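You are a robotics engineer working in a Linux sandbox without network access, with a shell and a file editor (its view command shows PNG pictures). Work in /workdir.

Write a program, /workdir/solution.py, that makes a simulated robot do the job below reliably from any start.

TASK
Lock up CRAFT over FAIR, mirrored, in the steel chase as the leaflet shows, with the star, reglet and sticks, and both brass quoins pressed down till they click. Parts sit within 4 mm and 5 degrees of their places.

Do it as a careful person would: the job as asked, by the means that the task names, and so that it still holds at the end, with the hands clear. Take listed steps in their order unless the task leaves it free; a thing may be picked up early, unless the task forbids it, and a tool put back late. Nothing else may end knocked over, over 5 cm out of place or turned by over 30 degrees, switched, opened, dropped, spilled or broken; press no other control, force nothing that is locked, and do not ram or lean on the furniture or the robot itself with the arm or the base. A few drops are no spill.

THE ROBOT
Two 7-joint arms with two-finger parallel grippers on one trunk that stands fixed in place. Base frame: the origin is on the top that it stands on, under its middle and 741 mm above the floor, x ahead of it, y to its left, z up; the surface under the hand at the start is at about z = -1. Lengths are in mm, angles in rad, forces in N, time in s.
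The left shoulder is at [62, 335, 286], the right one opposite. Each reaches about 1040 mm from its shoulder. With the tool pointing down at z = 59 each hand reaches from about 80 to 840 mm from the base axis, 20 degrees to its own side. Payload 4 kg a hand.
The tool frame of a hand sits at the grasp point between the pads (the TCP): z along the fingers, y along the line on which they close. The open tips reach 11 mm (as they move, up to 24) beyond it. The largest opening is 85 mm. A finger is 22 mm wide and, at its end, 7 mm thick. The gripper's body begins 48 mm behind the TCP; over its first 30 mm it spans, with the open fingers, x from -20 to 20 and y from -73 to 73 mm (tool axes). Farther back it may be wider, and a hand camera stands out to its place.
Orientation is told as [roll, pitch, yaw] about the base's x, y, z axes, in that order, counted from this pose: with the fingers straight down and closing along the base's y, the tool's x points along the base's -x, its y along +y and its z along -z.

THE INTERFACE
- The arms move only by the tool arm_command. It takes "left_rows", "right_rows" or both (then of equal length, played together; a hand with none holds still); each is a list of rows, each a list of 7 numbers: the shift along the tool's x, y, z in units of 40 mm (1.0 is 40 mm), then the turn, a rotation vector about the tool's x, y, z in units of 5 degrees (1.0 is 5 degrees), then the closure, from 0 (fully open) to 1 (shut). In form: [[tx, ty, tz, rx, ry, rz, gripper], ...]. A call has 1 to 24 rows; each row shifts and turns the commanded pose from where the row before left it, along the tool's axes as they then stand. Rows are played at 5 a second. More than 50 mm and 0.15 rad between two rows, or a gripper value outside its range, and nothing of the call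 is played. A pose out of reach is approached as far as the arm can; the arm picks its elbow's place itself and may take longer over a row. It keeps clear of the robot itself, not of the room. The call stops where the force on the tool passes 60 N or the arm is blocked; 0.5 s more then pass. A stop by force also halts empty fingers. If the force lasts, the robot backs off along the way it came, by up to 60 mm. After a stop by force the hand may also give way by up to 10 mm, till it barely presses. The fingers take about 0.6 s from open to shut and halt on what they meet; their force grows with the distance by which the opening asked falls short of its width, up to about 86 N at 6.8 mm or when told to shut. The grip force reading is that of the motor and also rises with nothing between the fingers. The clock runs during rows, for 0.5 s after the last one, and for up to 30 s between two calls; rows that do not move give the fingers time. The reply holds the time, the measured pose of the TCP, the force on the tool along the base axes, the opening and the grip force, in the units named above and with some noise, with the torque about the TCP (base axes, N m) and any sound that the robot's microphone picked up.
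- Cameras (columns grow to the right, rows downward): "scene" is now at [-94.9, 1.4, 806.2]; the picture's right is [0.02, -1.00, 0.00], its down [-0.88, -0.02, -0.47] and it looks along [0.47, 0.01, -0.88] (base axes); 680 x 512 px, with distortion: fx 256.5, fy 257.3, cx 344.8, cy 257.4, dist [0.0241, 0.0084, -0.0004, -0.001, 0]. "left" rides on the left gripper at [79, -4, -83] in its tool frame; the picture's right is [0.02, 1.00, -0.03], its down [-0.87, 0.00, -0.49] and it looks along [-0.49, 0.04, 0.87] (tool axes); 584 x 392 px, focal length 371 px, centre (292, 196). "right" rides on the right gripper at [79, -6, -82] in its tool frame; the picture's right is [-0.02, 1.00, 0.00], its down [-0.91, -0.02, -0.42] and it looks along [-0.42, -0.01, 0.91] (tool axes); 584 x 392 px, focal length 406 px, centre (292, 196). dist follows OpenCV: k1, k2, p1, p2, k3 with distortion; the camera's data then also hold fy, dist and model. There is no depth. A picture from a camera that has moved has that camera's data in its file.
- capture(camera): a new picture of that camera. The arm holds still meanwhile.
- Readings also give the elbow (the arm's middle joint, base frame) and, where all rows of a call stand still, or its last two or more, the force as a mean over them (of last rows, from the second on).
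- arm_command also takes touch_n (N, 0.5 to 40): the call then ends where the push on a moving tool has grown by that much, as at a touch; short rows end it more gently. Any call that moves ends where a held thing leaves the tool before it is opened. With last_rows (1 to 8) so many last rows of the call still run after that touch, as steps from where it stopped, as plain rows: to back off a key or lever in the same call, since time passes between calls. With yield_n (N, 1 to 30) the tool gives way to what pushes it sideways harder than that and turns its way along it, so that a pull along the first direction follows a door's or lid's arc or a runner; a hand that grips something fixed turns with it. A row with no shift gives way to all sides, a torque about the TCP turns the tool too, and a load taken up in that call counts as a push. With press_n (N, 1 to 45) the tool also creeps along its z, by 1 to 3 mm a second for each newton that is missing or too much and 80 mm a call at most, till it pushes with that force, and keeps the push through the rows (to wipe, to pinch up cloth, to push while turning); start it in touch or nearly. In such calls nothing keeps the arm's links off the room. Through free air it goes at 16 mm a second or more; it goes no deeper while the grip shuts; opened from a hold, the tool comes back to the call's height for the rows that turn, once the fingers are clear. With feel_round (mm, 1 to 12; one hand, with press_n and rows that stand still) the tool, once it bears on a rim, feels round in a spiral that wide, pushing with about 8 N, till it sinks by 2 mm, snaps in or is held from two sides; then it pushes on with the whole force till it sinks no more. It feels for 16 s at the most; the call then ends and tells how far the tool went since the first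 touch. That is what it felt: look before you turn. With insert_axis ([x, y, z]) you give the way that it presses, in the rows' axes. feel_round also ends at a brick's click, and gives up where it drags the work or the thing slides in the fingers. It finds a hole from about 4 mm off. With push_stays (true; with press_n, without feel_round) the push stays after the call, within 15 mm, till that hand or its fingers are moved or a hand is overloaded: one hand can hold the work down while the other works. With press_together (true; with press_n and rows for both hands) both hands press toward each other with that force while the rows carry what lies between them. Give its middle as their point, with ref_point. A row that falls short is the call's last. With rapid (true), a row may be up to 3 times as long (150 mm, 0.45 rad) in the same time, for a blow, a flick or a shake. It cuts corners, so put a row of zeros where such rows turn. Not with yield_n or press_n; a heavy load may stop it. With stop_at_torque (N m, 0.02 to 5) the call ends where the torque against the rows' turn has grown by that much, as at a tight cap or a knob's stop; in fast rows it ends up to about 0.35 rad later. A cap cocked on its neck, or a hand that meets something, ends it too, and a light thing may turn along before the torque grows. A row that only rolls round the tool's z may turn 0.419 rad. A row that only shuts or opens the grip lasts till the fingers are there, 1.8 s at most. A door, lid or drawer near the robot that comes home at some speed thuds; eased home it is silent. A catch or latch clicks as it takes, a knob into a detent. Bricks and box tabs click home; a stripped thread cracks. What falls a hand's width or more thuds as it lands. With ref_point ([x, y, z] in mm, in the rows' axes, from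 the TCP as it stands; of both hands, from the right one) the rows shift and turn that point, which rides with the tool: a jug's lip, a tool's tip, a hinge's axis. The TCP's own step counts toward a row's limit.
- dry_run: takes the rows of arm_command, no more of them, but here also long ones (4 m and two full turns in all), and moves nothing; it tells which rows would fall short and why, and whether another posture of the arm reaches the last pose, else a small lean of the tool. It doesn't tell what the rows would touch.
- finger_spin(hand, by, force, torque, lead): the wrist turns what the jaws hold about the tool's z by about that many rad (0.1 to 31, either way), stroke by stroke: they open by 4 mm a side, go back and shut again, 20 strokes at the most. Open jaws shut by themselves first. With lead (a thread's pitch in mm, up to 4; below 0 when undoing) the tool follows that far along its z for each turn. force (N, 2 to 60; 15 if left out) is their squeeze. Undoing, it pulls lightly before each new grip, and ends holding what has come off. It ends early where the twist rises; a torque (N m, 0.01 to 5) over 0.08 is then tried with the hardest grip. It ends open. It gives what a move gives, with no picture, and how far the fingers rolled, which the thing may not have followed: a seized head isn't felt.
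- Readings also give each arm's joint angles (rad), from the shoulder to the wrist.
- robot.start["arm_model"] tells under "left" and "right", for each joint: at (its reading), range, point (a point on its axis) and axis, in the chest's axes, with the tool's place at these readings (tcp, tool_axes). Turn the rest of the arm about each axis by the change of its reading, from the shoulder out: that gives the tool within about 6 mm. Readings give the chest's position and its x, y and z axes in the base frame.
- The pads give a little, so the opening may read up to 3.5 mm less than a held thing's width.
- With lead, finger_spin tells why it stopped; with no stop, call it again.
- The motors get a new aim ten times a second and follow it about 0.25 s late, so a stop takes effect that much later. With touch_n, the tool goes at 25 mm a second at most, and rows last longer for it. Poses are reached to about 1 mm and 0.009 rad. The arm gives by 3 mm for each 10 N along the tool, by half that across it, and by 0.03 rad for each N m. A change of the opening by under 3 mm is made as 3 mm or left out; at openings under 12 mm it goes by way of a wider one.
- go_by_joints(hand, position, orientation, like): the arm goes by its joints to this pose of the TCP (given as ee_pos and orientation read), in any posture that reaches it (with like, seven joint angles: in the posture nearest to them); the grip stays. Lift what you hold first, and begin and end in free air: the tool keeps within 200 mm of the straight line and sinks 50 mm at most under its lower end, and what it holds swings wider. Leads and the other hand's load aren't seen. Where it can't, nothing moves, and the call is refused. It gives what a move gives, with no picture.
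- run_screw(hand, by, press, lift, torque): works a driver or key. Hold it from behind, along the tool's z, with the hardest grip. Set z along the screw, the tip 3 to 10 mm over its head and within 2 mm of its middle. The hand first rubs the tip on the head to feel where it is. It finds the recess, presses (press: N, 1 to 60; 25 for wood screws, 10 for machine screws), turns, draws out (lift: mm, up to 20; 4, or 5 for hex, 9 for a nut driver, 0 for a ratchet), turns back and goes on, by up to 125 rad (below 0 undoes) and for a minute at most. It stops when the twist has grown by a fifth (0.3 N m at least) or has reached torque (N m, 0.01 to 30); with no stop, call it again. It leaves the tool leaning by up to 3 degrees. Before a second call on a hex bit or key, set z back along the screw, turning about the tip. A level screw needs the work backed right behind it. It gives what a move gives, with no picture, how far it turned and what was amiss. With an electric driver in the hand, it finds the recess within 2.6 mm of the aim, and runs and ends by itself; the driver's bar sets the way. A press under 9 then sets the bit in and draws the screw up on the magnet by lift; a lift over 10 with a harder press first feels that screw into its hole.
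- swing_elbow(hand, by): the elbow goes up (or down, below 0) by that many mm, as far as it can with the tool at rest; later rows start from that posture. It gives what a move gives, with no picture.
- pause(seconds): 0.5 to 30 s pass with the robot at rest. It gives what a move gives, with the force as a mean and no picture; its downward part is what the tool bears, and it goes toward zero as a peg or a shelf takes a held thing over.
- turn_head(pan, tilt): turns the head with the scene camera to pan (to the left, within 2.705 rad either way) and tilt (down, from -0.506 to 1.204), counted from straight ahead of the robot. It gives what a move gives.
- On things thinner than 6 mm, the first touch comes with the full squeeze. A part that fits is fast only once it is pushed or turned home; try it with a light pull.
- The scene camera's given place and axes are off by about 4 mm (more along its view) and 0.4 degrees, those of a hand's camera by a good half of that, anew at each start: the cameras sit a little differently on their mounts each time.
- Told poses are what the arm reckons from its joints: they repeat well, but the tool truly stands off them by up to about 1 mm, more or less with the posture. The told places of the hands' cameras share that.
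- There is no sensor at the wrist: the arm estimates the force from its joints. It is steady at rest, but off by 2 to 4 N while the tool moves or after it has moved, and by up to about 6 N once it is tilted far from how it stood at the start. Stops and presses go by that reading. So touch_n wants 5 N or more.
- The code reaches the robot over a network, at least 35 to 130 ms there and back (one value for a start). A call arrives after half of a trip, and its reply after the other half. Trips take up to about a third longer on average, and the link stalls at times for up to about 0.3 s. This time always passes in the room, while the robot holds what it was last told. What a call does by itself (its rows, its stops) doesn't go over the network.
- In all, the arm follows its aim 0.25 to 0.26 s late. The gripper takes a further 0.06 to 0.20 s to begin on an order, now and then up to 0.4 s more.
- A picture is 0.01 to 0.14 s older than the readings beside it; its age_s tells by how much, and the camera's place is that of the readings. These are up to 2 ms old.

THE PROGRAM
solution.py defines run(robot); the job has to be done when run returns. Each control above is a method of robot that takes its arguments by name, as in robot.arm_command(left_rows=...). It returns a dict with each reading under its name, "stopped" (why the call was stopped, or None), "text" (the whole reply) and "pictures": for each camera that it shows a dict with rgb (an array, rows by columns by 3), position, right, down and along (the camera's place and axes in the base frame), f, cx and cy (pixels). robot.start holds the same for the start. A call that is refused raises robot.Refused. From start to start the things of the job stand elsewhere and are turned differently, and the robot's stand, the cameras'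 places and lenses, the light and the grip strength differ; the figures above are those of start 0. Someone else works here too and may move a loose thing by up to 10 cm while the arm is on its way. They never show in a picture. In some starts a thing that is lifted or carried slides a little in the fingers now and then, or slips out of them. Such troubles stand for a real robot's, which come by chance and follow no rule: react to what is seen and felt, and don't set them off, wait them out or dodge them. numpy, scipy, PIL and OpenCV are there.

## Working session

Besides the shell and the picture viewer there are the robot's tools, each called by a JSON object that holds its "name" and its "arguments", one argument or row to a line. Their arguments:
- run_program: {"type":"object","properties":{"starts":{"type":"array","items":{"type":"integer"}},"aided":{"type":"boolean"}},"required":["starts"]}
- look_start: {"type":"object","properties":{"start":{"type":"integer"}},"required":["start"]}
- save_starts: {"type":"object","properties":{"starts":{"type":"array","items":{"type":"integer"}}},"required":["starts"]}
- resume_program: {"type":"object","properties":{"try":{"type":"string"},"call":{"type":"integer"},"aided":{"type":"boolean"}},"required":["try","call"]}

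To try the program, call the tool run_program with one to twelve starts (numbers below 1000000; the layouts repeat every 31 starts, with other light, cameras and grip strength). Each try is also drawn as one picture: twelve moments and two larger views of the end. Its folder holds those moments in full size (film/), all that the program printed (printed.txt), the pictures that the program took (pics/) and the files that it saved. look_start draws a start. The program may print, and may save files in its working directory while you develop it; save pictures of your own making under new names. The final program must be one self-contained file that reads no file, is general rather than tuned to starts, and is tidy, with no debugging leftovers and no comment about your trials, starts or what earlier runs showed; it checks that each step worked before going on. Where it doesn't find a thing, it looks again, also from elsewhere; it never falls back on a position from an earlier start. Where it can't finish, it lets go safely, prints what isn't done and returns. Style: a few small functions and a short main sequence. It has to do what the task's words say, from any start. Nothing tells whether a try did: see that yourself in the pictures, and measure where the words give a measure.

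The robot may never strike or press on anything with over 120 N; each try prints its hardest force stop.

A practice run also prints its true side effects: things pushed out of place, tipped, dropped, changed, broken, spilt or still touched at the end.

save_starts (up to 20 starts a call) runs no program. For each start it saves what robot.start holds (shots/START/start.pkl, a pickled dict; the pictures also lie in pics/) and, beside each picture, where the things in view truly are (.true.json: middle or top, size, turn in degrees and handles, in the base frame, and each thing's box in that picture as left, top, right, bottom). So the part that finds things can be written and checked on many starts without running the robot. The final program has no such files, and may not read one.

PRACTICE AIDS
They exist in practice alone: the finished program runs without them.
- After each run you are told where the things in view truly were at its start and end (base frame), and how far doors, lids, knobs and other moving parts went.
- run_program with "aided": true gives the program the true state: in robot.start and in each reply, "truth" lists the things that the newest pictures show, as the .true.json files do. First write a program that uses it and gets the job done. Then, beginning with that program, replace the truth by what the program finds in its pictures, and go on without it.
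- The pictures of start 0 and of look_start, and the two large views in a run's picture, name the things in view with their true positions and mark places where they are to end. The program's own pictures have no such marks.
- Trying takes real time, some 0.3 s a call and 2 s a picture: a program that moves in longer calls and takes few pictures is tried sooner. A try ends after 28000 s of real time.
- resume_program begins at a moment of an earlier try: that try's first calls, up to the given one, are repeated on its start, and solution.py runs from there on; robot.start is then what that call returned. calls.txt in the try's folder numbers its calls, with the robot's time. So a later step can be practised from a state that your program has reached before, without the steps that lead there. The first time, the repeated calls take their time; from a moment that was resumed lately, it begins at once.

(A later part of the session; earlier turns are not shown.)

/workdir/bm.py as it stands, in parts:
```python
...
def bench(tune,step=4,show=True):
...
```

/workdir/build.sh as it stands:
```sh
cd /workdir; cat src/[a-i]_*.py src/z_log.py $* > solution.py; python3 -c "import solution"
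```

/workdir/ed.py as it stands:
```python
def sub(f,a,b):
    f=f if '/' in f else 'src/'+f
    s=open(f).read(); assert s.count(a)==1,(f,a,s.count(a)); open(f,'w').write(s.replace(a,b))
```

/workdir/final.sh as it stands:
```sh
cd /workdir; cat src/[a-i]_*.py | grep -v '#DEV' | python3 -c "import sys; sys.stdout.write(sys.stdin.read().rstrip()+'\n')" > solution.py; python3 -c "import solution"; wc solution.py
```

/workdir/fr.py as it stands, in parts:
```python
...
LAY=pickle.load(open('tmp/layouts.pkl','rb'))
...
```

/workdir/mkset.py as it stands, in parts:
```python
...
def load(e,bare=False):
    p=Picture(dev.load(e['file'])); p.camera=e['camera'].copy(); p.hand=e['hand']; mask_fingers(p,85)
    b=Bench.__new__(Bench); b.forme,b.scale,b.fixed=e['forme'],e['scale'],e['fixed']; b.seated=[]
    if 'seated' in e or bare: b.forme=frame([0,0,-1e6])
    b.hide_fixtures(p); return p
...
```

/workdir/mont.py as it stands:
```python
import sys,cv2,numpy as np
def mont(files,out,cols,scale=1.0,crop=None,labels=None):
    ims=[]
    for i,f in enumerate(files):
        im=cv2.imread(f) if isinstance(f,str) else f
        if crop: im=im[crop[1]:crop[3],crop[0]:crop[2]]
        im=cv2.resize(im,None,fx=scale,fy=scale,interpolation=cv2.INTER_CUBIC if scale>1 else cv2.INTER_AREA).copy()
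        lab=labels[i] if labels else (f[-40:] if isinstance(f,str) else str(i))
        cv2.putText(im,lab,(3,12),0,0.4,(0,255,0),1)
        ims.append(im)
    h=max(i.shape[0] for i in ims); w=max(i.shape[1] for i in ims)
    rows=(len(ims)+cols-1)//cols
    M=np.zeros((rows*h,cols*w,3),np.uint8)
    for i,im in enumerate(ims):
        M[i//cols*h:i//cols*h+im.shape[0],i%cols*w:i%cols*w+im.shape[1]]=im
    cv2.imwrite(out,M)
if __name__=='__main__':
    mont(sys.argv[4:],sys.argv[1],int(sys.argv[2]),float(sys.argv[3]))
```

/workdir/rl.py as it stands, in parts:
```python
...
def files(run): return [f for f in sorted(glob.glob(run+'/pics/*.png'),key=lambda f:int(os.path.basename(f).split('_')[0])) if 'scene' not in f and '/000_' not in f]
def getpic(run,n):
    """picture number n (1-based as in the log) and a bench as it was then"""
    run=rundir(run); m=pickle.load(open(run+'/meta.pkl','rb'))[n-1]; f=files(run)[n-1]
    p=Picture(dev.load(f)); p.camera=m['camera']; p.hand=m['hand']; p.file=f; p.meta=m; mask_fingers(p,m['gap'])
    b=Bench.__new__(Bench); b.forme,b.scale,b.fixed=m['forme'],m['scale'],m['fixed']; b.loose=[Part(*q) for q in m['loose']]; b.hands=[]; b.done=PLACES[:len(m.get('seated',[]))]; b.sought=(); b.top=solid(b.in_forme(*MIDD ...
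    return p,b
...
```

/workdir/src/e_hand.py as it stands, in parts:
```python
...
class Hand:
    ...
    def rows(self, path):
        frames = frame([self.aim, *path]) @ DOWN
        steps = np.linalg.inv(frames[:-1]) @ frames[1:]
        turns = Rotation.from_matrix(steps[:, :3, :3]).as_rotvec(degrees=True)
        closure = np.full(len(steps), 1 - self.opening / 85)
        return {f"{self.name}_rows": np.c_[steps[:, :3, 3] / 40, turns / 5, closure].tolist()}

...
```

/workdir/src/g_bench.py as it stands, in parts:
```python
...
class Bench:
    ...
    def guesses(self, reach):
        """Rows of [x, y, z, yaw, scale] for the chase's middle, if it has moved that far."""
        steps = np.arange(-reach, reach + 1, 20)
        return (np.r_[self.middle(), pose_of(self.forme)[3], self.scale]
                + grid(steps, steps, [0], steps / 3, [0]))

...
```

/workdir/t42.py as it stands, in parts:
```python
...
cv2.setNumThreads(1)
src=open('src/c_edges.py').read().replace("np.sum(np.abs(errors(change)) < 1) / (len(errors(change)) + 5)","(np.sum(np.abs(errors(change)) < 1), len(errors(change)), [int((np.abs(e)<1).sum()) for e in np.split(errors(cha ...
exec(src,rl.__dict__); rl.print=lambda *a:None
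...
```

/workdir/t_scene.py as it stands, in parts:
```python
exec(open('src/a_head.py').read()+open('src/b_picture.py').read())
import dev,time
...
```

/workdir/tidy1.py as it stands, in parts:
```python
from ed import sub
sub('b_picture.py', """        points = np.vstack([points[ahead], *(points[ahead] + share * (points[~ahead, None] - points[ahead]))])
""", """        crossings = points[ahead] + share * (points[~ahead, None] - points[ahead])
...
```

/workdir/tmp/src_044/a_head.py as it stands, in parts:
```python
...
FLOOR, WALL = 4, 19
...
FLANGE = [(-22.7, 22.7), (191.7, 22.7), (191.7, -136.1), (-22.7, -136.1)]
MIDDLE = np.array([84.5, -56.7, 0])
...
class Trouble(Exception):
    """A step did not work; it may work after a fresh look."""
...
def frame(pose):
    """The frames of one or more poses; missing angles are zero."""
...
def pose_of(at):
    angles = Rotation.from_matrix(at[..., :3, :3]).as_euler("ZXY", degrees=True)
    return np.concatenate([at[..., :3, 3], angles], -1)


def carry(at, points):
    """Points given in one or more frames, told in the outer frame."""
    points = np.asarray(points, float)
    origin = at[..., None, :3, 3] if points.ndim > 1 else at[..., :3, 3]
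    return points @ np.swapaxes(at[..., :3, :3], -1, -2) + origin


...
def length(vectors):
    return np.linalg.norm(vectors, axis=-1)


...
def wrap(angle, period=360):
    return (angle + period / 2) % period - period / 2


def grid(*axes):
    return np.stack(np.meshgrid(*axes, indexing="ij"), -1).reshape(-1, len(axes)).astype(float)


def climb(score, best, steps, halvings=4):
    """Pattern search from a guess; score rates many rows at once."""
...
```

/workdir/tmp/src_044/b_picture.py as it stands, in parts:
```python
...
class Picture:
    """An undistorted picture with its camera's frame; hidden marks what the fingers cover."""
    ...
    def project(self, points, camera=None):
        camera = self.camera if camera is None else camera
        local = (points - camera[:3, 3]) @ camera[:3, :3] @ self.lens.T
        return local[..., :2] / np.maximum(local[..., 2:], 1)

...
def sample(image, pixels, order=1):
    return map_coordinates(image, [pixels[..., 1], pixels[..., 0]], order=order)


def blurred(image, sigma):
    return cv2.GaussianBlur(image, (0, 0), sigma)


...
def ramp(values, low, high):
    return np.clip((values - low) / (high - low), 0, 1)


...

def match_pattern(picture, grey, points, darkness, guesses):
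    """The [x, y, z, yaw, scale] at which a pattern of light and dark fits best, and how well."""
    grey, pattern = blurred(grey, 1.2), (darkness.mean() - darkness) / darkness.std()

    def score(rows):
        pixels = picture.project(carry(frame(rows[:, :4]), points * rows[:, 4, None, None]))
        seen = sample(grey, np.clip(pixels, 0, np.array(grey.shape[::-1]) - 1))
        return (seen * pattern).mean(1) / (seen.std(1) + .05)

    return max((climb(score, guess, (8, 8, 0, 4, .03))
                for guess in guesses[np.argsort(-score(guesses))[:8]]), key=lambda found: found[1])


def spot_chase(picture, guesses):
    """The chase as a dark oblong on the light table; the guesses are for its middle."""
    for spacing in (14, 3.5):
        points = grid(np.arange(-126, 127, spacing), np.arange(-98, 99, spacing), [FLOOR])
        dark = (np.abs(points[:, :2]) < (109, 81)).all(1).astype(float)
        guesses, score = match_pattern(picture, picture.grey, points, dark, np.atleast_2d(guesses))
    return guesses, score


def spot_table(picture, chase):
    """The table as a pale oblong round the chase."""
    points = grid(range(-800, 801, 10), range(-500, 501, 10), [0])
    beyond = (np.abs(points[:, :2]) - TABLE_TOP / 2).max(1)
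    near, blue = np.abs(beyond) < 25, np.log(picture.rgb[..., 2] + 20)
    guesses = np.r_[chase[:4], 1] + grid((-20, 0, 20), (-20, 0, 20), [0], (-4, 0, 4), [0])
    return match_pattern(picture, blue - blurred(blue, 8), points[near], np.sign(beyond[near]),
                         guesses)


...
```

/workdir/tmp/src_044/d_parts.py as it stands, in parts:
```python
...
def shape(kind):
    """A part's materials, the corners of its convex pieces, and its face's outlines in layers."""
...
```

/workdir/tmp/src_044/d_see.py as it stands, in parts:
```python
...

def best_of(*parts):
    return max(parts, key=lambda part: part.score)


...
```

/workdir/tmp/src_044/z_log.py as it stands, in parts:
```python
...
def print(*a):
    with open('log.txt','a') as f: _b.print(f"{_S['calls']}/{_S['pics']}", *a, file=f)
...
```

{"name": "run_program", "arguments": {
  "starts": [453],
  "aided": true
}}

```text
start 453: the program ran to its end; ended at 195 s after 103 calls; force stops 0; side effects: none; picture: runs/046_start453/film.png
truly, at the start (base frame, mm): letter c type block middle [312.0, -413.0, 7.0], turned -152.0 degrees; letter r type block middle [388.0, 190.0, 7.0], turned -105.0 degrees; letter a type block middle [255.0, 397.0, 7.0], turned -172.0 degrees; letter f type block middle [257.0, -193.0, 7.0], turned 5.0 degrees; letter t type block middle [359.0, -204.0, 7.0], turned 126.0 degrees; letter f type block middle [494.0, -330.0, 7.0], turned -40.0 degrees; letter a type block middle [176.0, 419.0, 7.0], turned -85.0 degrees; letter i type block middle [500.0, -440.0, 7.0], turned 63.0 degrees; letter r type block middle [437.0, 381.0, 7.0], turned -136.0 degrees; star type block middle [307.0, 211.0, 7.0], turned -87.0 degrees; thin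 red reglet middle [272.0, 331.0, 3.0], turned 173.0 degrees; short spacing stick middle [281.0, -301.0, 3.0], turned 70.0 degrees; long spacing stick middle [428.0, -49.0, 3.0], turned -96.0 degrees; short quoin middle [167.0, -162.0, 3.0], turned -18.0 degrees; long quoin middle [102.0, 124.0, 3.0], turned 131.0 degrees; letter s type block middle [472.0, -239.0, 17.0], turned -123.0 degrees
truly, at the end (base frame, mm): letter c type block middle [312.0, -413.0, 7.0], turned -152.0 degrees; letter r type block middle [388.0, 190.0, 7.0], turned -105.0 degrees; letter a type block middle [255.0, 397.0, 7.0], turned -172.0 degrees; letter f type block middle [257.0, -193.0, 7.0], turned 5.0 degrees; letter t type block middle [359.0, -204.0, 7.0], turned 126.0 degrees; letter f type block middle [494.0, -330.0, 7.0], turned -40.0 degrees; letter a type block middle [176.0, 419.0, 7.0], turned -85.0 degrees; letter i type block middle [500.0, -440.0, 7.0], turned 63.0 degrees; letter r type block middle [437.0, 381.0, 7.0], turned -136.0 degrees; star type block middle [307.0, 211.0, 7.0], turned -87.0 degrees; thin red reglet middle [272.0, 331.0, 3.0], turned 173.0 degrees; short spacing stick middle [281.0, -301.0, 3.0], turned 70.0 degrees; long spacing stick middle [428.0, -49.0, 3.0], turned -96.0 degrees; short quoin middle [167.0, -162.0, 3.0], turned -18.0 degrees; long quoin middle [102.0, 124.0, 3.0], turned 131.0 degrees; steel chase middle [318.0, 40.0, 5.0], turned -96.0 degrees
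```

```bash
cd /workdir && sh final.sh; cut -c1-230 runs/046_start453/log.txt; python3 -c "
from rl import *
fs=files('runs/046_start453'); mont(fs[:6]+fs[12:22],'/tmp/m.png',4,.65)"
```

```text
 1663 11059 81221 solution.py
1/0    posture right [-0.485, 0.607, -1.185, 1.522, 0.569, 1.391, 2.403] [490.6, -234.8, 273.6]
3/0    posture left [-1.148, 0.222, -1.244, 1.463, 0.208, 1.604, 3.061] [399.7, 380.7, 400.3]
4/0    posture left [-0.703, 0.066, -0.04, 1.492, 0.0, 1.583, -0.002] [330.1, 539.8, 400.0]
7/0    posture right [-0.684, 0.07, -0.023, 1.491, 0.002, 1.585, -0.002] [330.5, -540.2, 399.7]
9/0 fixtures [319.   37.   -4.  -96.2   1. ] 0.9 501.8256381035345 70.40614808886872 -86.7 0.8925000000000001 0.5412728332189082 [311.5   15.5   -4.   -88.7    1.01] 0.6657083124192781
18/0    posture left [0.414, 0.916, -1.229, 1.133, 0.637, 1.611, 1.679] [339.9, -107.5, 254.6]
25/2    posture left [-0.03, 0.483, -0.878, 2.119, 0.398, 0.585, 0.466] [328.0, 71.2, 134.9]
35/6 calibrated left [0.   0.   4.88] [305.75  46.25   0.   -93.95   1.06] [383.6  117.37 -96.34   1.     0.25  -1.6   -4.79   0.02  -0.41  -0.14] 0.995 399 0.83125
57/9    posture right [-0.391, 0.562, -1.63, 2.161, 0.478, 0.709, 0.367] [222.1, -19.3, 226.1]
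64/12 calibrated right [0.   0.   4.36] [309.22  36.77   0.   -95.34   1.02] [385.3  118.59 -96.7    1.01   0.8   -3.73   2.95   0.26  -0.14   0.14] 1.005 281 0.8388059701492537
67/13 [379.01   5.07 300.  ] [array([330.09, 540.  , 340.05, 218.01,  -0.05,   0.03]), array([363.49, -24.75, 590.32, 219.94,   0.  ,  24.05])]
69/13    posture right [-0.244, -0.302, -0.778, 1.148, -0.127, 1.796, -0.262] [248.1, -100.4, 585.6]
70/14 [273.25 -77.37 300.  ] [array([330.09, 540.  , 340.05, 218.01,  -0.05,   0.03]), array([ 248.43, -100.41,  590.14,  200.01,    0.05,   23.97])]
72/14    posture right [0.209, 0.284, -1.171, 0.841, 0.515, 1.784, -0.405] [360.5, 8.1, 585.3]
73/15 [375.88  38.   300.  ] [array([330.09, 540.  , 340.05, 218.01,  -0.05,   0.03]), array([360.55,   7.96, 590.05, 220.03,   0.06,  24.  ])]
75/15    posture right [-0.658, -0.201, -0.609, 1.157, -0.517, 1.895, 0.866] [314.5, -160.8, 585.7]
76/16 [ 318.7  -127.89  300.  ] [array([330.09, 540.  , 340.05, 218.01,  -0.05,   0.03]), array([ 314.58, -161.22,  590.17,  240.04,    0.03,   24.09])]
79/17 [ 266.55 -137.53  300.  ] [array([330.09, 540.  , 340.05, 218.01,  -0.05,   0.03]), array([ 262.51, -170.79,  590.29,  240.02,    0.  ,   23.97])]
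82/18 [344.79 -73.03 300.  ] [array([330.09, 540.  , 340.05, 218.01,  -0.05,   0.03]), array([313.83, -86.11, 590.02, 179.96,   0.03,  24.07])]
84/18    posture right [-1.323, -0.412, -1.477, 0.836, -0.766, 1.892, 0.417] [277.5, 71.4, 585.3]
85/19 [281.54 105.59 300.  ] [array([330.09, 540.  , 340.05, 218.01,  -0.05,   0.03]), array([277.47,  71.87, 590.05, 239.95,  -0.03,  24.04])]
88/20 [467.52 -53.25 300.  ] [array([330.09, 540.  , 340.05, 218.01,  -0.05,   0.03]), array([ 457.37, -186.53,  559.64,  259.94,    0.  ,   44.94])]
90/20    STRAIGHTEN right [-2.73 -0.51 -1.43  1.66 -0.5   1.57  0.67]
91/20    posture right [-0.731, 0.066, -0.073, 1.492, 0.003, 1.581, -0.005] [330.2, -539.7, 400.2]
103/22 END 176 34
```

View /tmp/m.png

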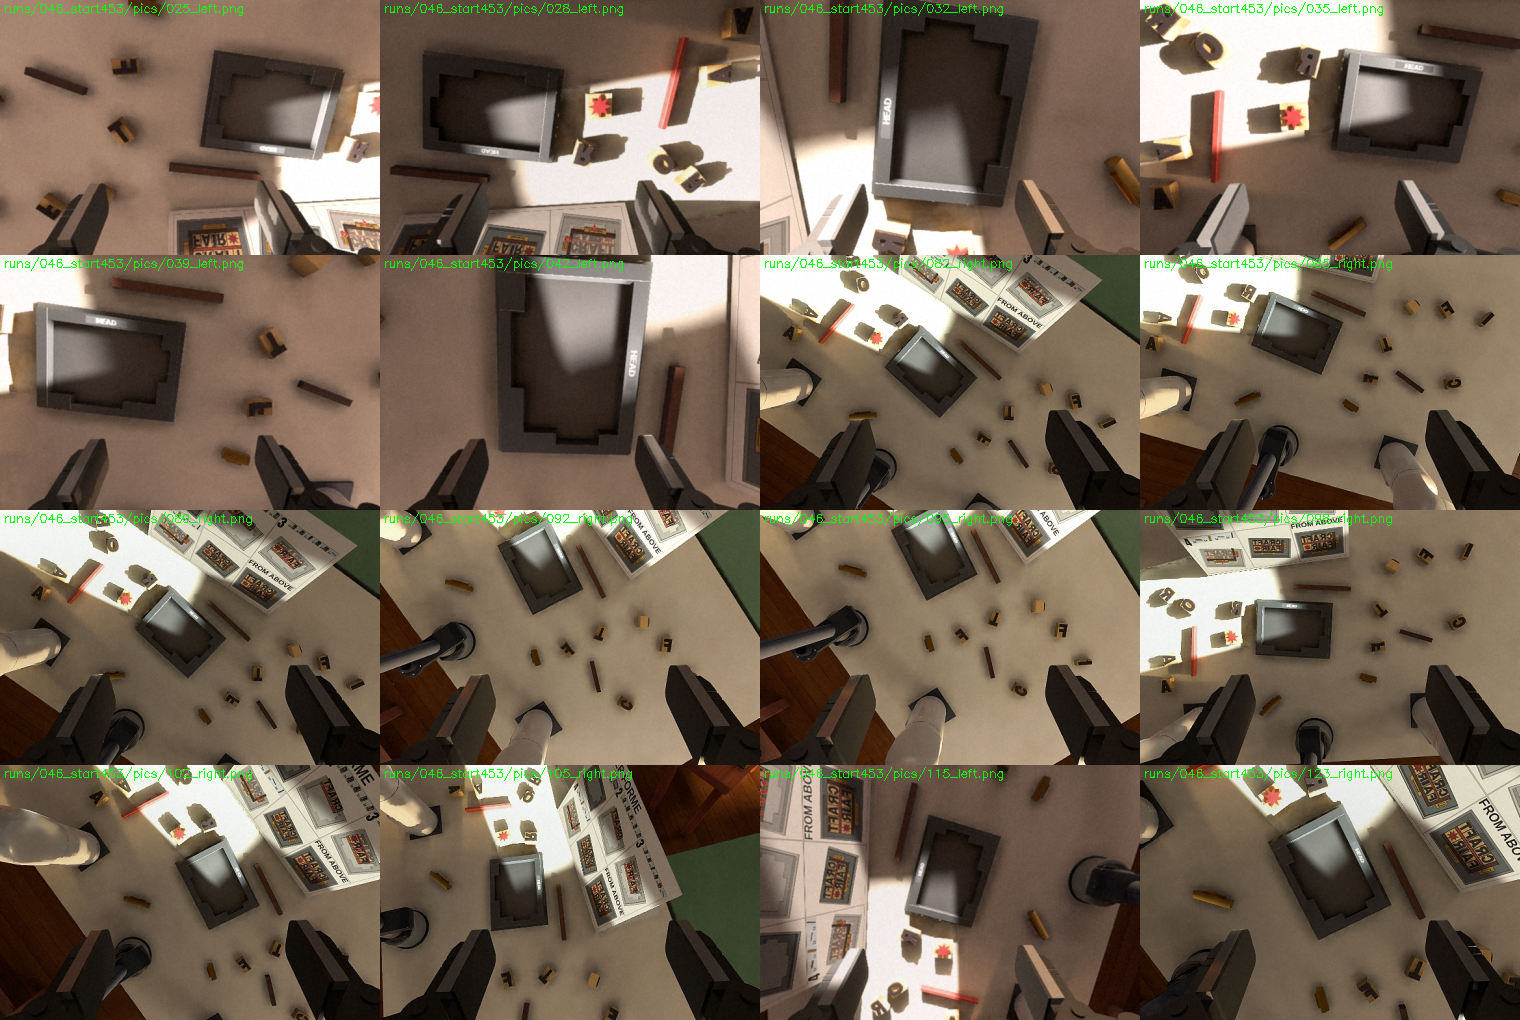

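```bash
cd /workdir && cat > t63.py <<'E'
import os; os.environ['OPENBLAS_NUM_THREADS']='1'
from fr import *
from multiprocessing import Pool
G=float(os.environ.get('G',3)); RE=float(os.environ.get('RE',4))
def best_match(score, guesses):
    def fair(rows):
        return score(rows) - ramp(np.abs(rows[:, 4] - guesses[:, 4].mean()), .1, .5)
    return max((climb(fair, guess, (8, 8, 0, 4, .03))
                for guess in guesses[np.argsort(-score(guesses))[:8]]), key=lambda found: found[1])
def seen_at(picture, grey, points, rows):
    pixels = picture.project(carry(frame(rows[:, :4]), points * rows[:, 4, None, None]))
    return sample(grey, np.clip(pixels, 0, np.array(grey.shape[::-1]) - 1))
def match2(picture, grey, points, darkness, guesses):
    grey, pattern = blurred(grey, 1.2), (darkness.mean() - darkness) / darkness.std()
    def score(rows):
        seen = seen_at(picture, grey, points, rows)
        return (seen * pattern).mean(1) / (seen.std(1) + .05)
    return best_match(score, guesses)
def spot2(picture, guesses):
    def stands_out(rows):
        inner, outer = (seen_at(picture, grey, ring.reshape(-1, 3), rows) for ring in rings)
        return np.tanh(G * np.abs((outer - inner).reshape(len(rows), -1, 3).mean(2))).mean(1)

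    points = grid(range(-126, 127, 14), range(-98, 99, 14), [FLOOR])
    dark = (np.abs(points[:, :2]) < (109, 81)).all(1).astype(float)
    rough, grey = match2(picture, picture.grey, points, dark, guesses)[0], blurred(picture.grey, .7)
    corners = np.insert(FLANGE, 2, FLOOR, 1) - MIDDLE
    rings = [np.linspace(ring, np.roll(ring, 1, 0), 14, axis=1)[:, 1:-1]
             for ring in (corners + np.sign(corners) * (by, by, 0) for by in (-RE+1, RE+1))]
    steps = range(-48, 49, 8)
    around = np.r_[rough[:4], guesses[0, 4]] + grid(steps, steps, [0], range(-90, 90, 6), (-.04, .04))
    return best_match(stands_out, around)
GS=grid(range(150, 701, 25), range(-400, 401, 25), [-4], range(0, 180, 15), [1.06])
def one(a):
    f,s=a; p=Picture(dev.load(f)); L=LAY[s%31]; m=carry(L['forme'],MIDDLE*L['k']); t0=time.time()
    c,v=spot2(p,GS); dt=time.time()-t0
    v2=0
    if s%4==0:
        far=GS[(length(GS[:,:2]-m[:2])>150)]; c2,v2=spot2(p,far); v2*=length(c2[:2]-m[:2])>40
    return f,(length(c[:2]-m[:2]),wrap(c[3]-pose_of(L['forme'])[3],180),c[4]-L['k'],v,v2,dt)
if __name__=='__main__':
    R,n=pickle.load(open('tmp/r61.pkl','rb'))
    jobs=[(r[0],r[1]) for r in sorted(R,key=lambda r:r[2][1,3])[:int(sys.argv[1])]]+[('shots/1024/pics/000_scene.png',1024)]+[(f,453) for f in files('runs/046_start453')[12:]]
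    with Pool(2) as pool: R=pool.map(one,jobs)
    A=np.array([r[1] for r in R]); print(np.percentile(np.abs(A),[0,5,50,95,100],axis=0).T)
    for f,r in R:
        if r[0]>22 or abs(r[1])>4 or '453' in f: print(f,np.round(r,2))
E
time python3 t63.py 60
```

```text
[[  1.12   1.58   6.8   14.82 357.04]
 [  0.     0.     0.25   1.    70.  ]
 [  0.     0.     0.01   0.02   0.11]
 [  0.69   0.71   0.89   0.94   0.95]
 [  0.     0.     0.     0.6    0.74]
 [  0.48   0.49   0.54   0.66   0.71]]
runs/045_start453/pics/011_scene.png [ 2.24 -0.25 -0.01  0.75  0.    0.66]
runs/046_start453/pics/082_right.png [6.52 0.25 0.01 0.94 0.   0.49]
runs/046_start453/pics/085_right.png [ 5.39 -0.25 -0.    0.95  0.    0.48]
runs/046_start453/pics/089_right.png [ 7.21 -0.    0.01  0.93  0.    0.51]
runs/046_start453/pics/092_right.png [ 3.81 -0.75 -0.01  0.95  0.    0.56]
runs/046_start453/pics/095_right.png [ 3.61 -1.    0.    0.9   0.    0.54]
runs/046_start453/pics/098_right.png [ 7.16 -0.5   0.    0.95  0.    0.57]
runs/046_start453/pics/102_right.png [357.04 -70.     0.11   0.7    0.     0.54]
runs/046_start453/pics/105_right.png [ 4.03 -0.25 -0.    0.92  0.    0.52]
runs/046_start453/pics/115_left.png [ 1.58  0.25 -0.02  0.91  0.    0.52]
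runs/046_start453/pics/123_right.png [ 3.91 -0.25  0.02  0.94  0.    0.54]
real	0m27.010s
user	0m45.748s
sys	0m4.343s
```

```bash
cd /workdir && python3 - <<'E'
from ed import sub
s=open('src/c_edges.py').read()
s0=open('src/b_picture.py').read()
f='b_picture.py' if 'def match_pattern' in s0 else 'c_edges.py'
s=open('src/'+f).read()
a=s[s.index('def match_pattern'):s.index('def spot_table')]
open('tmp/old_spot.py','w').write(a.replace('match_pattern','match_old').replace('spot_chase','spot_old'))
sub(f,a,'''def greys(picture, grey, points, rows):
    """The greys at the points of a pattern, for each of its places as [x, y, z, yaw, scale]."""
    pixels = picture.project(carry(frame(rows[:, :4]), points * rows[:, 4, None, None]))
    return sample(grey, np.clip(pixels, 0, np.array(grey.shape[::-1]) - 1))


def best_place(score, guesses):
    """The best [x, y, z, yaw, scale] of about the guesses' scale, and its score."""
    def rating(rows):
        return score(rows) - ramp(np.abs(rows[:, 4] - guesses[:, 4].mean()), .1, .5)

    return max((climb(rating, guess, (8, 8, 0, 4, .03))
                for guess in guesses[np.argsort(-score(guesses))[:8]]), key=lambda found: found[1])


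def match_pattern(picture, grey, points, darkness, guesses):
    """The place at which a pattern of light and dark fits best, and how well."""
    def score(rows):
        seen = greys(picture, smooth, points, rows)
        return (seen * pattern).mean(1) / (seen.std(1) + .05)

    smooth, pattern = blurred(grey, 1.2), (darkness.mean() - darkness) / darkness.std()
    return best_place(score, guesses)


def spot_chase(picture, guesses):
    """The middle of the chase: roughly as a dark oblong on the light table, then by its
    outline, which stands out in patchy light too."""
    def contrast(rows):
        inner, outer = (greys(picture, grey, ring.reshape(-1, 3), rows) for ring in rings)
        return np.tanh(np.abs((outer - inner).reshape(len(rows), -1, 3).sum(2))).mean(1)

    grey = blurred(np.where(picture.hidden, np.median(picture.grey), picture.grey), .7)
    points = grid(range(-126, 127, 14), range(-98, 99, 14), [FLOOR])
    dark = (np.abs(points[:, :2]) < (109, 81)).all(1).astype(float)
    rough = np.r_[match_pattern(picture, grey, points, dark, guesses)[0][:4], guesses[0, 4]]
    corners, steps = np.insert(FLANGE, 2, FLOOR, 1) - MIDDLE, range(-48, 49, 8)
    rings = [np.linspace(ring, np.roll(ring, 1, 0), 14, axis=1)[:, 1:-1]
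             for ring in (corners + np.sign(corners) * (by, by, 0) for by in (-3, 5))]
    return best_place(contrast, rough + grid(steps, steps, [0], range(-90, 90, 6), (-.04, .04)))


''')
E
cat > t64.py <<'E'
import os; os.environ['OPENBLAS_NUM_THREADS']='1'
from fr import *
from multiprocessing import Pool
exec(open('tmp/old_spot.py').read())
def one(d):
    M=pickle.load(open(d+'/meta.pkl','rb')); rng=np.random.default_rng(len(M)); out=[]
    if len(M)<13 or len(files(d))!=len(M): return out
    truth=M[12]
    later=[n for n,m in enumerate(M) if n>12 and not m['grip'] and abs(length(m['camera'][:3,3]-carry(m['forme'],MIDDLE*m['scale']))-281)<4]
    for n in list(range(6))+list(rng.permutation(later)[:3]):
        p,b=getpic(d,n+1); t=truth if n<12 else M[n]; tr=np.r_[carry(t['forme'],MIDDLE*t['scale']),pose_of(t['forme'])[3],t['scale']]
        if n>12: b.forme=frame([*rng.uniform(-60,60,2),0])@b.forme
        row=[]
        for fn in (spot_old,spot_chase):
            c,v=fn(p,b.guesses(0 if n<12 else 120)); row.append([*(c[:2]-tr[:2]),wrap(c[3]-tr[3],180),c[4]-tr[4],v])
        out.append((d,n,np.array(row)))
    return out
if __name__=='__main__':
    ds={d.split('start')[-1]:d for d in sorted(glob.glob('/workdir/runs/*')) if os.path.exists(d+'/meta.pkl') and int(os.path.basename(d)[:3])>12}
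    with Pool(2) as pool: RR=[r for r in pool.map(one,list(ds.values())) if r]
    R=sum(RR,[])
    for name,sel in (('cal',lambda n:n<12),('later',lambda n:n>12)):
        A=np.array([r[2] for r in R if sel(r[1])]); print(name,len(A))
        for k in (0,1): print('  ',np.percentile(np.c_[length(A[:,k,:2]),np.abs(A[:,k,2:4])],[50,95,100],axis=0).T.round(2).tolist(),np.percentile(A[:,k,4],[0,5,50]))
    A=np.array([np.median([r[2] for r in rr[:6]],0) for rr in RR])
    for k in (0,1): print(' median ',np.percentile(np.c_[length(A[:,k,:2]),np.abs(A[:,k,2:4])],[50,95,100],axis=0).T.round(2).tolist())
    for d,n,r in R:
        if length(r[1,:2])>15 or abs(r[1,2])>5: print(d[-14:],n,r[1])
E
time python3 t64.py
```

```text
cal 234
   [[3.99, 14.06, 39.58], [0.29, 5.12, 7.82], [0.02, 0.08, 0.18]] [0.33 0.43 0.67]
   [[4.15, 27.58, 61.45], [0.33, 1.95, 89.82], [0.01, 0.1, 0.14]] [0.63 0.7  0.87]
later 77
   [[2.82, 134.63, 229.3], [0.25, 24.58, 49.33], [0.02, 0.28, 0.53]] [0.3  0.41 0.67]
   [[2.58, 115.67, 196.08], [0.42, 60.57, 89.58], [0.01, 0.08, 0.1]] [0.36 0.49 0.91]
 median  [[3.2, 13.11, 15.33], [0.21, 3.36, 5.24], [0.02, 0.05, 0.14]]
 median  [[2.74, 7.08, 9.03], [0.2, 0.8, 1.14], [0.01, 0.04, 0.08]]
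s/019_start221 2 [16.21  2.39  0.71 -0.1   0.8 ]
s/017_start224 62 [ 6.2   9.33 12.25 -0.06  0.78]
ns/017_start36 2 [ 32.79  10.77 -89.82   0.     0.64]
ns/017_start36 5 [-1.21 29.77 -0.82  0.02  0.7 ]
s/018_start256 3 [10.25 14.69 -2.04 -0.12  0.83]
s/018_start256 5 [ 1.75 30.19  0.46 -0.01  0.68]
s/036_start260 2 [ -1.91 -25.42  -0.48   0.     0.74]
s/019_start264 1 [13.93 10.32 -4.39 -0.09  0.8 ]
s/019_start264 2 [  2.43 -23.18  -0.14   0.05   0.78]
s/019_start264 3 [ 11.43   0.82 -11.39  -0.1    0.86]
s/019_start264 52 [-95.4   48.54  24.25  -0.01   0.53]
s/019_start271 5 [-11.2  -10.74   0.24  -0.09   0.82]
s/019_start271 68 [ 27.83  75.22 -83.75  -0.08   0.5 ]
s/019_start273 5 [ 5.65 24.14 -0.33 -0.    0.69]
s/019_start273 38 [ 8.84 57.91  1.92 -0.02  0.4 ]
s/019_start276 3 [14.72  7.76  0.17 -0.14  0.71]
s/019_start276 5 [ 0.72 25.26 -0.08 -0.01  0.65]
s/024_start282 2 [ 3.6  17.03 -0.78 -0.11  0.75]
s/024_start282 5 [ 4.6  22.53 -0.03 -0.01  0.68]
s/023_start290 2 [  1.94 -17.59   0.07   0.01   0.75]
s/023_start290 5 [ 0.44 29.41  0.57  0.02  0.63]
s/023_start292 62 [110.21  33.91 -89.58   0.02   0.57]
s/023_start302 5 [ 4.36 27.05  0.73 -0.02  0.72]
s/023_start302 67 [-22.9   14.6  -22.83  -0.08   0.57]
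s/024_start297 57 [ 20.83   0.   -12.58  -0.04   0.68]
s/024_start305 2 [ 1.65 29.56 -0.12 -0.    0.88]
s/024_start308 2 [25.48 16.9  -1.24 -0.13  0.85]
s/026_start329 2 [-3.96 16.43 -1.89 -0.1   0.86]
s/033_start103 5 [-20.24 -29.28  89.03  -0.07   0.64]
s/033_start194 2 [  1.66 -24.12   0.39   0.02   0.78]
s/033_start194 5 [ 10.16 -13.62   0.39  -0.09   0.83]
ns/033_start28 5 [ 43.55 -15.84 -82.92  -0.07   0.73]
ns/033_start28 26 [-10.48 -69.01 -74.83   0.05   0.66]
s/033_start392 2 [  3.72 -22.66   0.42  -0.01   0.81]
ns/036_start10 5 [-0.89 22.41  0.62 -0.04  0.68]
/036_start1024 1 [-2.86 61.38  1.43 -0.04  0.87]
/036_start1024 3 [-0.86 53.38  0.93  0.01  0.85]
s/036_start108 2 [  3.38 -21.92   0.27   0.     0.7 ]
s/036_start108 3 [13.88  3.08 10.27 -0.06  0.74]
s/036_start108 5 [26.88  7.58  0.27 -0.04  0.74]
s/036_start108 24 [ -48.31 -106.7    79.75    0.07    0.36]
s/036_start108 14 [ -2.52 -22.12  10.5    0.1    0.43]
s/036_start108 40 [-134.93  -23.94  -57.      0.02    0.6 ]
s/036_start184 2 [27.75 10.91  1.9  -0.09  0.8 ]
s/036_start184 5 [19.75 -8.09 87.65 -0.11  0.76]
s/041_start407 86 [-53.31 -39.88  29.     0.02   0.49]
s/041_start407 68 [-165.65  -78.91   46.75    0.1     0.59]
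s/041_start407 47 [-166.09 -104.21   55.08    0.1     0.62]
real	1m37.429s
user	3m0.836s
sys	0m3.843s
```

```bash
cd /workdir && sed -i 's/best_of(/fittest(/' src/a_head.py src/b_picture.py src/c_edges.py src/g_bench.py && grep -n "fittest\|best_of" src/*.py | cut -c1-140; cat src/[a-i]_*.py | grep -o '^def [a-z_]*' | sort | uniq -d; time python3 t65.py
```

```text
src/a_head.py:93:def fittest(fits):
src/b_picture.py:75:    return fittest(climb(rating, guess, (8, 8, 0, 4, .03))
src/c_edges.py:62:    return fittest(fit_chase(pictures, guess, spread, (10, 7, 4, 3, 2, 2)) for guess in guesses)
src/d_see.py:113:def best_of(*parts):
src/d_see.py:135:            part = best_of(part, varied(turn, part.scale + grow), varied(-turn, part.scale - grow))
src/d_see.py:145:        rough += [best_of(*(slide(patches, Part(kind, pose, scale), slack) for pose in half))
src/d_see.py:158:    part = best_of(*fine)
src/d_see.py:192:    level, tilted = best_of(*level), best_of(*tilted)
src/d_see.py:223:            part = best_of(part, identify(picture, part.pose[:3], choices, scale, known + found))
src/g_bench.py:215:    chase, chase_fit = fittest(spot_chase(view, guesses) for view in views)
src/g_bench.py:216:    (x, y, _, yaw, size), leaflet_fit = fittest(spot_leaflet(view, chase) for view in views)
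[[  1.12   1.87   7.16  16.65  22.77]
 [  0.     0.     0.25   1.     1.5 ]
 [  0.     0.     0.01   0.02   0.04]
 [  0.69   0.79   0.94   0.98   0.99]
 [  2.05   2.48   7.12  18.1  127.73]
 [  0.41   0.45   0.52   0.57   0.63]
 [  0.31   0.48   0.67   0.72   0.74]]
[[  0.5    1.41   6.99  17.71  21.54]
 [  0.     0.     0.25   1.     1.75]
 [  0.     0.     0.01   0.02   0.02]
 [  0.71   0.86   0.95   0.98   0.99]
 [  0.41   2.25   7.68  18.72 810.54]
 [  0.34   0.36   0.45   0.53   0.55]
 [  0.28   0.49   0.64   0.69   0.73]]
runs/008_start2/pics/014_scene.png [  2.5    0.    -0.01   0.95 127.73   0.42   0.41] [0.25 5.5  0.   0.25 0.  ]
runs/044_start440/pics/012_scene.png [22.77  0.   -0.01  0.99 13.03  0.53  0.62] [-9.5   0.    0.    0.   -0.02]
runs/045_start453/pics/011_scene.png [ 9.71  0.   -0.04  0.74  2.76  0.54  0.67] [-1.75  2.    0.    0.    0.  ]
shots/6/pics/000_scene.png [3.54 0.5  0.01 0.98 5.28 0.44 0.4 ] [33.5   9.    0.    0.25 -0.05]
shots/195/pics/000_scene.png [  3.04   0.5   -0.01   0.99 146.71   0.34   0.66] [-4.5  0.   0.   0.  -0. ]
shots/187/pics/000_scene.png [  9.12   0.5   -0.01   0.83 783.92   0.34   0.61] [ 0.5   7.    0.    0.25 -0.01]
shots/168/pics/000_scene.png [  5.39   0.    -0.01   0.97 775.86   0.35   0.69] [ 0. -2.  0.  0. -0.]
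shots/1035/pics/000_scene.png [ 18.03  -0.5    0.01   0.94 810.54   0.38   0.48] [ 3.    1.5   0.   -0.25 -0.  ]
shots/124/pics/000_scene.png [  2.92  -0.5    0.01   0.95 766.04   0.36   0.6 ] [9.5  7.   0.   0.25 0.01]
13 [4.53 0.   0.01 0.94 3.99 0.28 0.14] [-3.25 17.5   0.   -0.5  -0.01]
14 [  2.69  -0.25  -0.     0.95 622.97   0.2    0.19] [ -3.75 -10.     0.     0.    -0.02]
15 [ 5.1  -0.25  0.01  0.93  4.64  0.3   0.12] [-1.75 24.5   0.   -0.5   0.  ]
16 [ 1.58 -1.   -0.01  0.95 36.49  0.18  0.18] [-0.25 -7.    0.   -0.5  -0.01]
17 [ 2.92 -1.25  0.    0.9  21.36  0.33  0.21] [ -1.25 -12.     0.     0.    -0.01]
18 [  4.12  -0.75   0.     0.95 646.63   0.19   0.23] [ 0.75 75.    0.   -3.   -0.03]
19 [ 1.8  -0.25 -0.03  0.88  5.05  0.28  0.14] [-14.75 -10.     0.    -1.75  -0.04]
20 [ 2.69 -0.5  -0.    0.92  4.22  0.42  0.22] [25.25  6.    0.    2.5   0.06]
real	5m59.535s
user	10m47.668s
sys	0m40.894s
```

```bash
cd /workdir && sh final.sh && python3 lint.py && python3 -c "
from rl import *
mont(['runs/008_start2/pics/014_scene.png',sorted(glob.glob('runs/045_start436/pics/*scene.png'))[1]],'/tmp/m.png',2,.8)"
cat > tmp/z_c.py <<'E'
_ff=find_fixtures
def find_fixtures(bench):
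    if bench.whim<2: raise Trouble('forced')
    _ff(bench)
E
sh build.sh tmp/z_c.py
```

```text
 1690 11235 82537 solution.py
attrs never read set()
long [] triple blank False
['            print(f"A step has failed: {trouble}.")', '        print("The forme is locked up: both quoins have clicked.")', '        print(f"Not done, since {trouble}. Not in place: {missing}.")']
[(22, 'set_in'), (23, '__init__'), (23, 'find_parts'), (23, 'search'), (24, 'calibrate'), (24, 'fit_chase'), (25, 'locate'), (32, 'route')]
```

View /tmp/m.png

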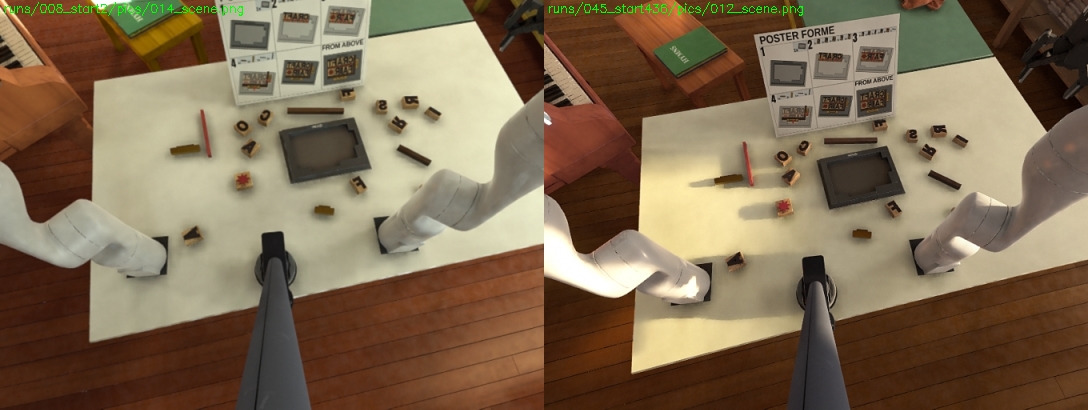

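{"name": "run_program", "arguments": {
  "starts": [453]
}}

```text
start 453: the program ran to its end; ended at 1811 s after 888 calls; force stops 0; side effects: none; picture: runs/047_start453/film.png
truly, at the start (base frame, mm): letter c type block middle [312.0, -413.0, 7.0], turned -152.0 degrees; letter r type block middle [388.0, 190.0, 7.0], turned -105.0 degrees; letter a type block middle [255.0, 397.0, 7.0], turned -172.0 degrees; letter f type block middle [257.0, -193.0, 7.0], turned 5.0 degrees; letter t type block middle [359.0, -204.0, 7.0], turned 126.0 degrees; letter f type block middle [494.0, -330.0, 7.0], turned -40.0 degrees; letter a type block middle [176.0, 419.0, 7.0], turned -85.0 degrees; letter i type block middle [500.0, -440.0, 7.0], turned 63.0 degrees; letter r type block middle [437.0, 381.0, 7.0], turned -136.0 degrees; star type block middle [307.0, 211.0, 7.0], turned -87.0 degrees; thin red reglet middle [272.0, 331.0, 3.0], turned 173.0 degrees; short spacing stick middle [281.0, -301.0, 3.0], turned 70.0 degrees; long spacing stick middle [428.0, -49.0, 3.0], turned -96.0 degrees; short quoin middle [167.0, -162.0, 3.0], turned -18.0 degrees; long quoin middle [102.0, 124.0, 3.0], turned 131.0 degrees; letter s type block middle [472.0, -239.0, 17.0], turned -123.0 degrees
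truly, at the end (base frame, mm): letter c type block middle [352.0, -9.0, 10.0], turned -97.0 degrees; letter r type block middle [355.0, 21.0, 10.0], turned -97.0 degrees; letter a type block middle [359.0, 53.0, 10.0], turned -97.0 degrees; letter f type block middle [362.0, 82.0, 10.0], turned -97.0 degrees; letter t type block middle [365.0, 107.0, 10.0], turned -97.0 degrees; letter f type block middle [494.0, -330.0, 7.0], turned -40.0 degrees; letter a type block middle [176.0, 419.0, 7.0], turned -85.0 degrees; letter i type block middle [309.0, 47.0, 10.0], turned 85.0 degrees; letter r type block middle [312.0, 71.0, 10.0], turned -97.0 degrees; star type block middle [316.0, 106.0, 10.0], turned -97.0 degrees; thin red reglet middle [334.0, 51.0, 7.0], turned -97.0 degrees; short spacing stick middle [281.0, -301.0, 3.0], turned 70.0 degrees; long spacing stick middle [428.0, -49.0, 3.0], turned -96.0 degrees; short quoin middle [167.0, -162.0, 3.0], turned -18.0 degrees; long quoin middle [102.0, 124.0, 3.0], turned 131.0 degrees; letter o type block middle [403.0, 324.0, 7.0], turned -43.0 degrees
```

```bash
cd /workdir && sh final.sh; L=runs/047_start453/log.txt; grep -n "fixtures\|calibrated\|failed\|Not done" $L | cut -c1-200; grep "saw\|search" $L | head -24 | cut -c1-420; echo; grep -o "^[0-9/]* .*('[A-Za-z ]*', \[1[5-9][0-9], 4[0-4][0-9][^)]*)" $L | sed 's/ .*(/ (/' | head -40
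```

```text
 1690 11235 82537 solution.py
5:8/0 A step has failed: forced.
6:8/0 A step has failed: forced.
7:12/1 fixtures [314.  41.  -4.  84.   1.] 0.9254289269447327 502.1402986506781 70.42046779387678 273.25 0.8925000000000001 0.5410740486281689 [311.5   15.    -4.    91.25   1.01] 0.6669689278533882
10:40/7 calibrated left [0.   0.   4.78] [317.25  36.75   0.   -96.25   0.95] [383.61 117.47 -96.32   1.     0.57  -1.75  -5.26   0.03  -0.44  -0.18] 0.996 408 0.8517745302713987
12:69/13 calibrated right [0.   0.   4.46] [314.49  37.55   0.   -96.44   0.95] [385.18 118.6  -96.65   1.01   0.81  -3.64   2.89   0.19  -0.11   0.15] 1.005 283 0.8226744186046512
158:347/56 A step has failed: the I is not in its place.
168:374/63 A step has failed: the I cannot be taken out of the chase.
177:399/70 A step has failed: the I cannot be taken out of the chase.
258:574/110 A step has failed: no I is found.
267:598/117 A step has failed: the I cannot be taken out of the chase.
276:623/124 A step has failed: the I cannot be taken out of the chase.
285:648/131 A step has failed: the I cannot be taken out of the chase.
294:674/138 A step has failed: the I cannot be taken out of the chase.
385:860/178 A step has failed: no I is found.
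394:884/185 A step has failed: the I cannot be taken out of the chase.
395:888/185 Not done, since the I cannot be taken out of the chase. Not in place: I, A, F, short stick, long stick, short quoin, long quoin.
69/13   search [179. 141.   0.]
72/14    saw [('star', [308, 214, 94, 0, 0], 182, True, 81), ('R', [389, 192, 254, 0, 0], 220, True, 179), ('long quoin', [100, 124, 131, 90, 0], 220, True, 152), ('long stick', [428, -49, 84, 0, 0], 207, False, 183)]
72/14   search [419. -99.   0.]
75/15    saw [('S', [472, -238, 56, 90, 0], 183, True, 26), ('F', [257, -192, 5, 0, 0], 299, True, 202), ('T', [359, -204, 126, 0, 0], 263, True, 181), ('short quoin', [170, -162, 252, 90, 0], 103, False, 100), ('long quoin', [360, 141, -7, 0, 0], 66, False, 65), ('long stick', [269, -332, 70, 0, 0], 120, False, 119), ('long stick', [430, -48, 84, 0, 0], 319, True, 184), ('F', [495, -330, 320, 0, 0], 250, False, 192)
75/15   search [ 179. -189.    0.]
78/16    saw [('C', [311, -413, 207, 0, 0], 319, True, 294), ('short quoin', [170, -162, 252, 90, 0], 130, True, 97), ('short stick', [281, -300, 70, 0, 0], 187, True, 80)]
78/16   search [359. 321.   0.]
86/17    saw [('R', [437, 383, 222, 0, 0], 200, True, 171), ('O', [403, 326, 138, 0, 0], 235, True, 173), ('A', [253, 401, 186, 0, 0], 197, True, 148), ('R', [388, 193, 253, 0, 0], 139, True, 123), ('A', [176, 419, 274, 0, 0], 242, True, 167), ('reglet', [272, 332, -7, 0, 0], 221, True, 86)]
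86/17   search [ 479. -369.    0.]
91/18    saw [('F', [496, -330, 320, 0, 0], 254, True, 161), ('I', [501, -440, 63, 0, 0], 177, True, 93)]
95/19    saw [('T', [359, -204, 125, 0, 0], 248, True, 170)]
125/23    saw [('F', [257, -193, 4, 0, 0], 251, True, 160)]
149/27    saw [('A', [254, 398, 188, 0, 0], 250, True, 180)]
171/29    saw [('A', [169, 162, 180, 0, 0], 321, True, 221)]
195/33    saw [('R', [388, 192, 256, 0, 0], 229, True, 189)]
219/37    saw [('C', [313, -413, 208, 0, 0], 294, True, 254)]
243/41    saw [('reglet', [272, 333, 172, 0, 0], 202, True, 115)]
271/45    saw [('star', [307, 213, 3, 0, 0], 238, True, 113)]
300/49    saw [('R', [437, 383, 222, 0, 0], 233, True, 185)]
327/53    saw [('I', [500, -440, 64, 0, 0], 176, True, 96)]
424/77   search [151. 141.   0.]
427/78    saw []
427/78   search [ 241. -159.    0.]
430/79    saw []

86/17 ('A', [176, 419, 274, 0, 0], 242, True, 167)
433/80 ('A', [175, 419, 274, 0, 0], 107, True, 77)
720/149 ('A', [176, 418, 274, 0, 0], 216, True, 140)
```

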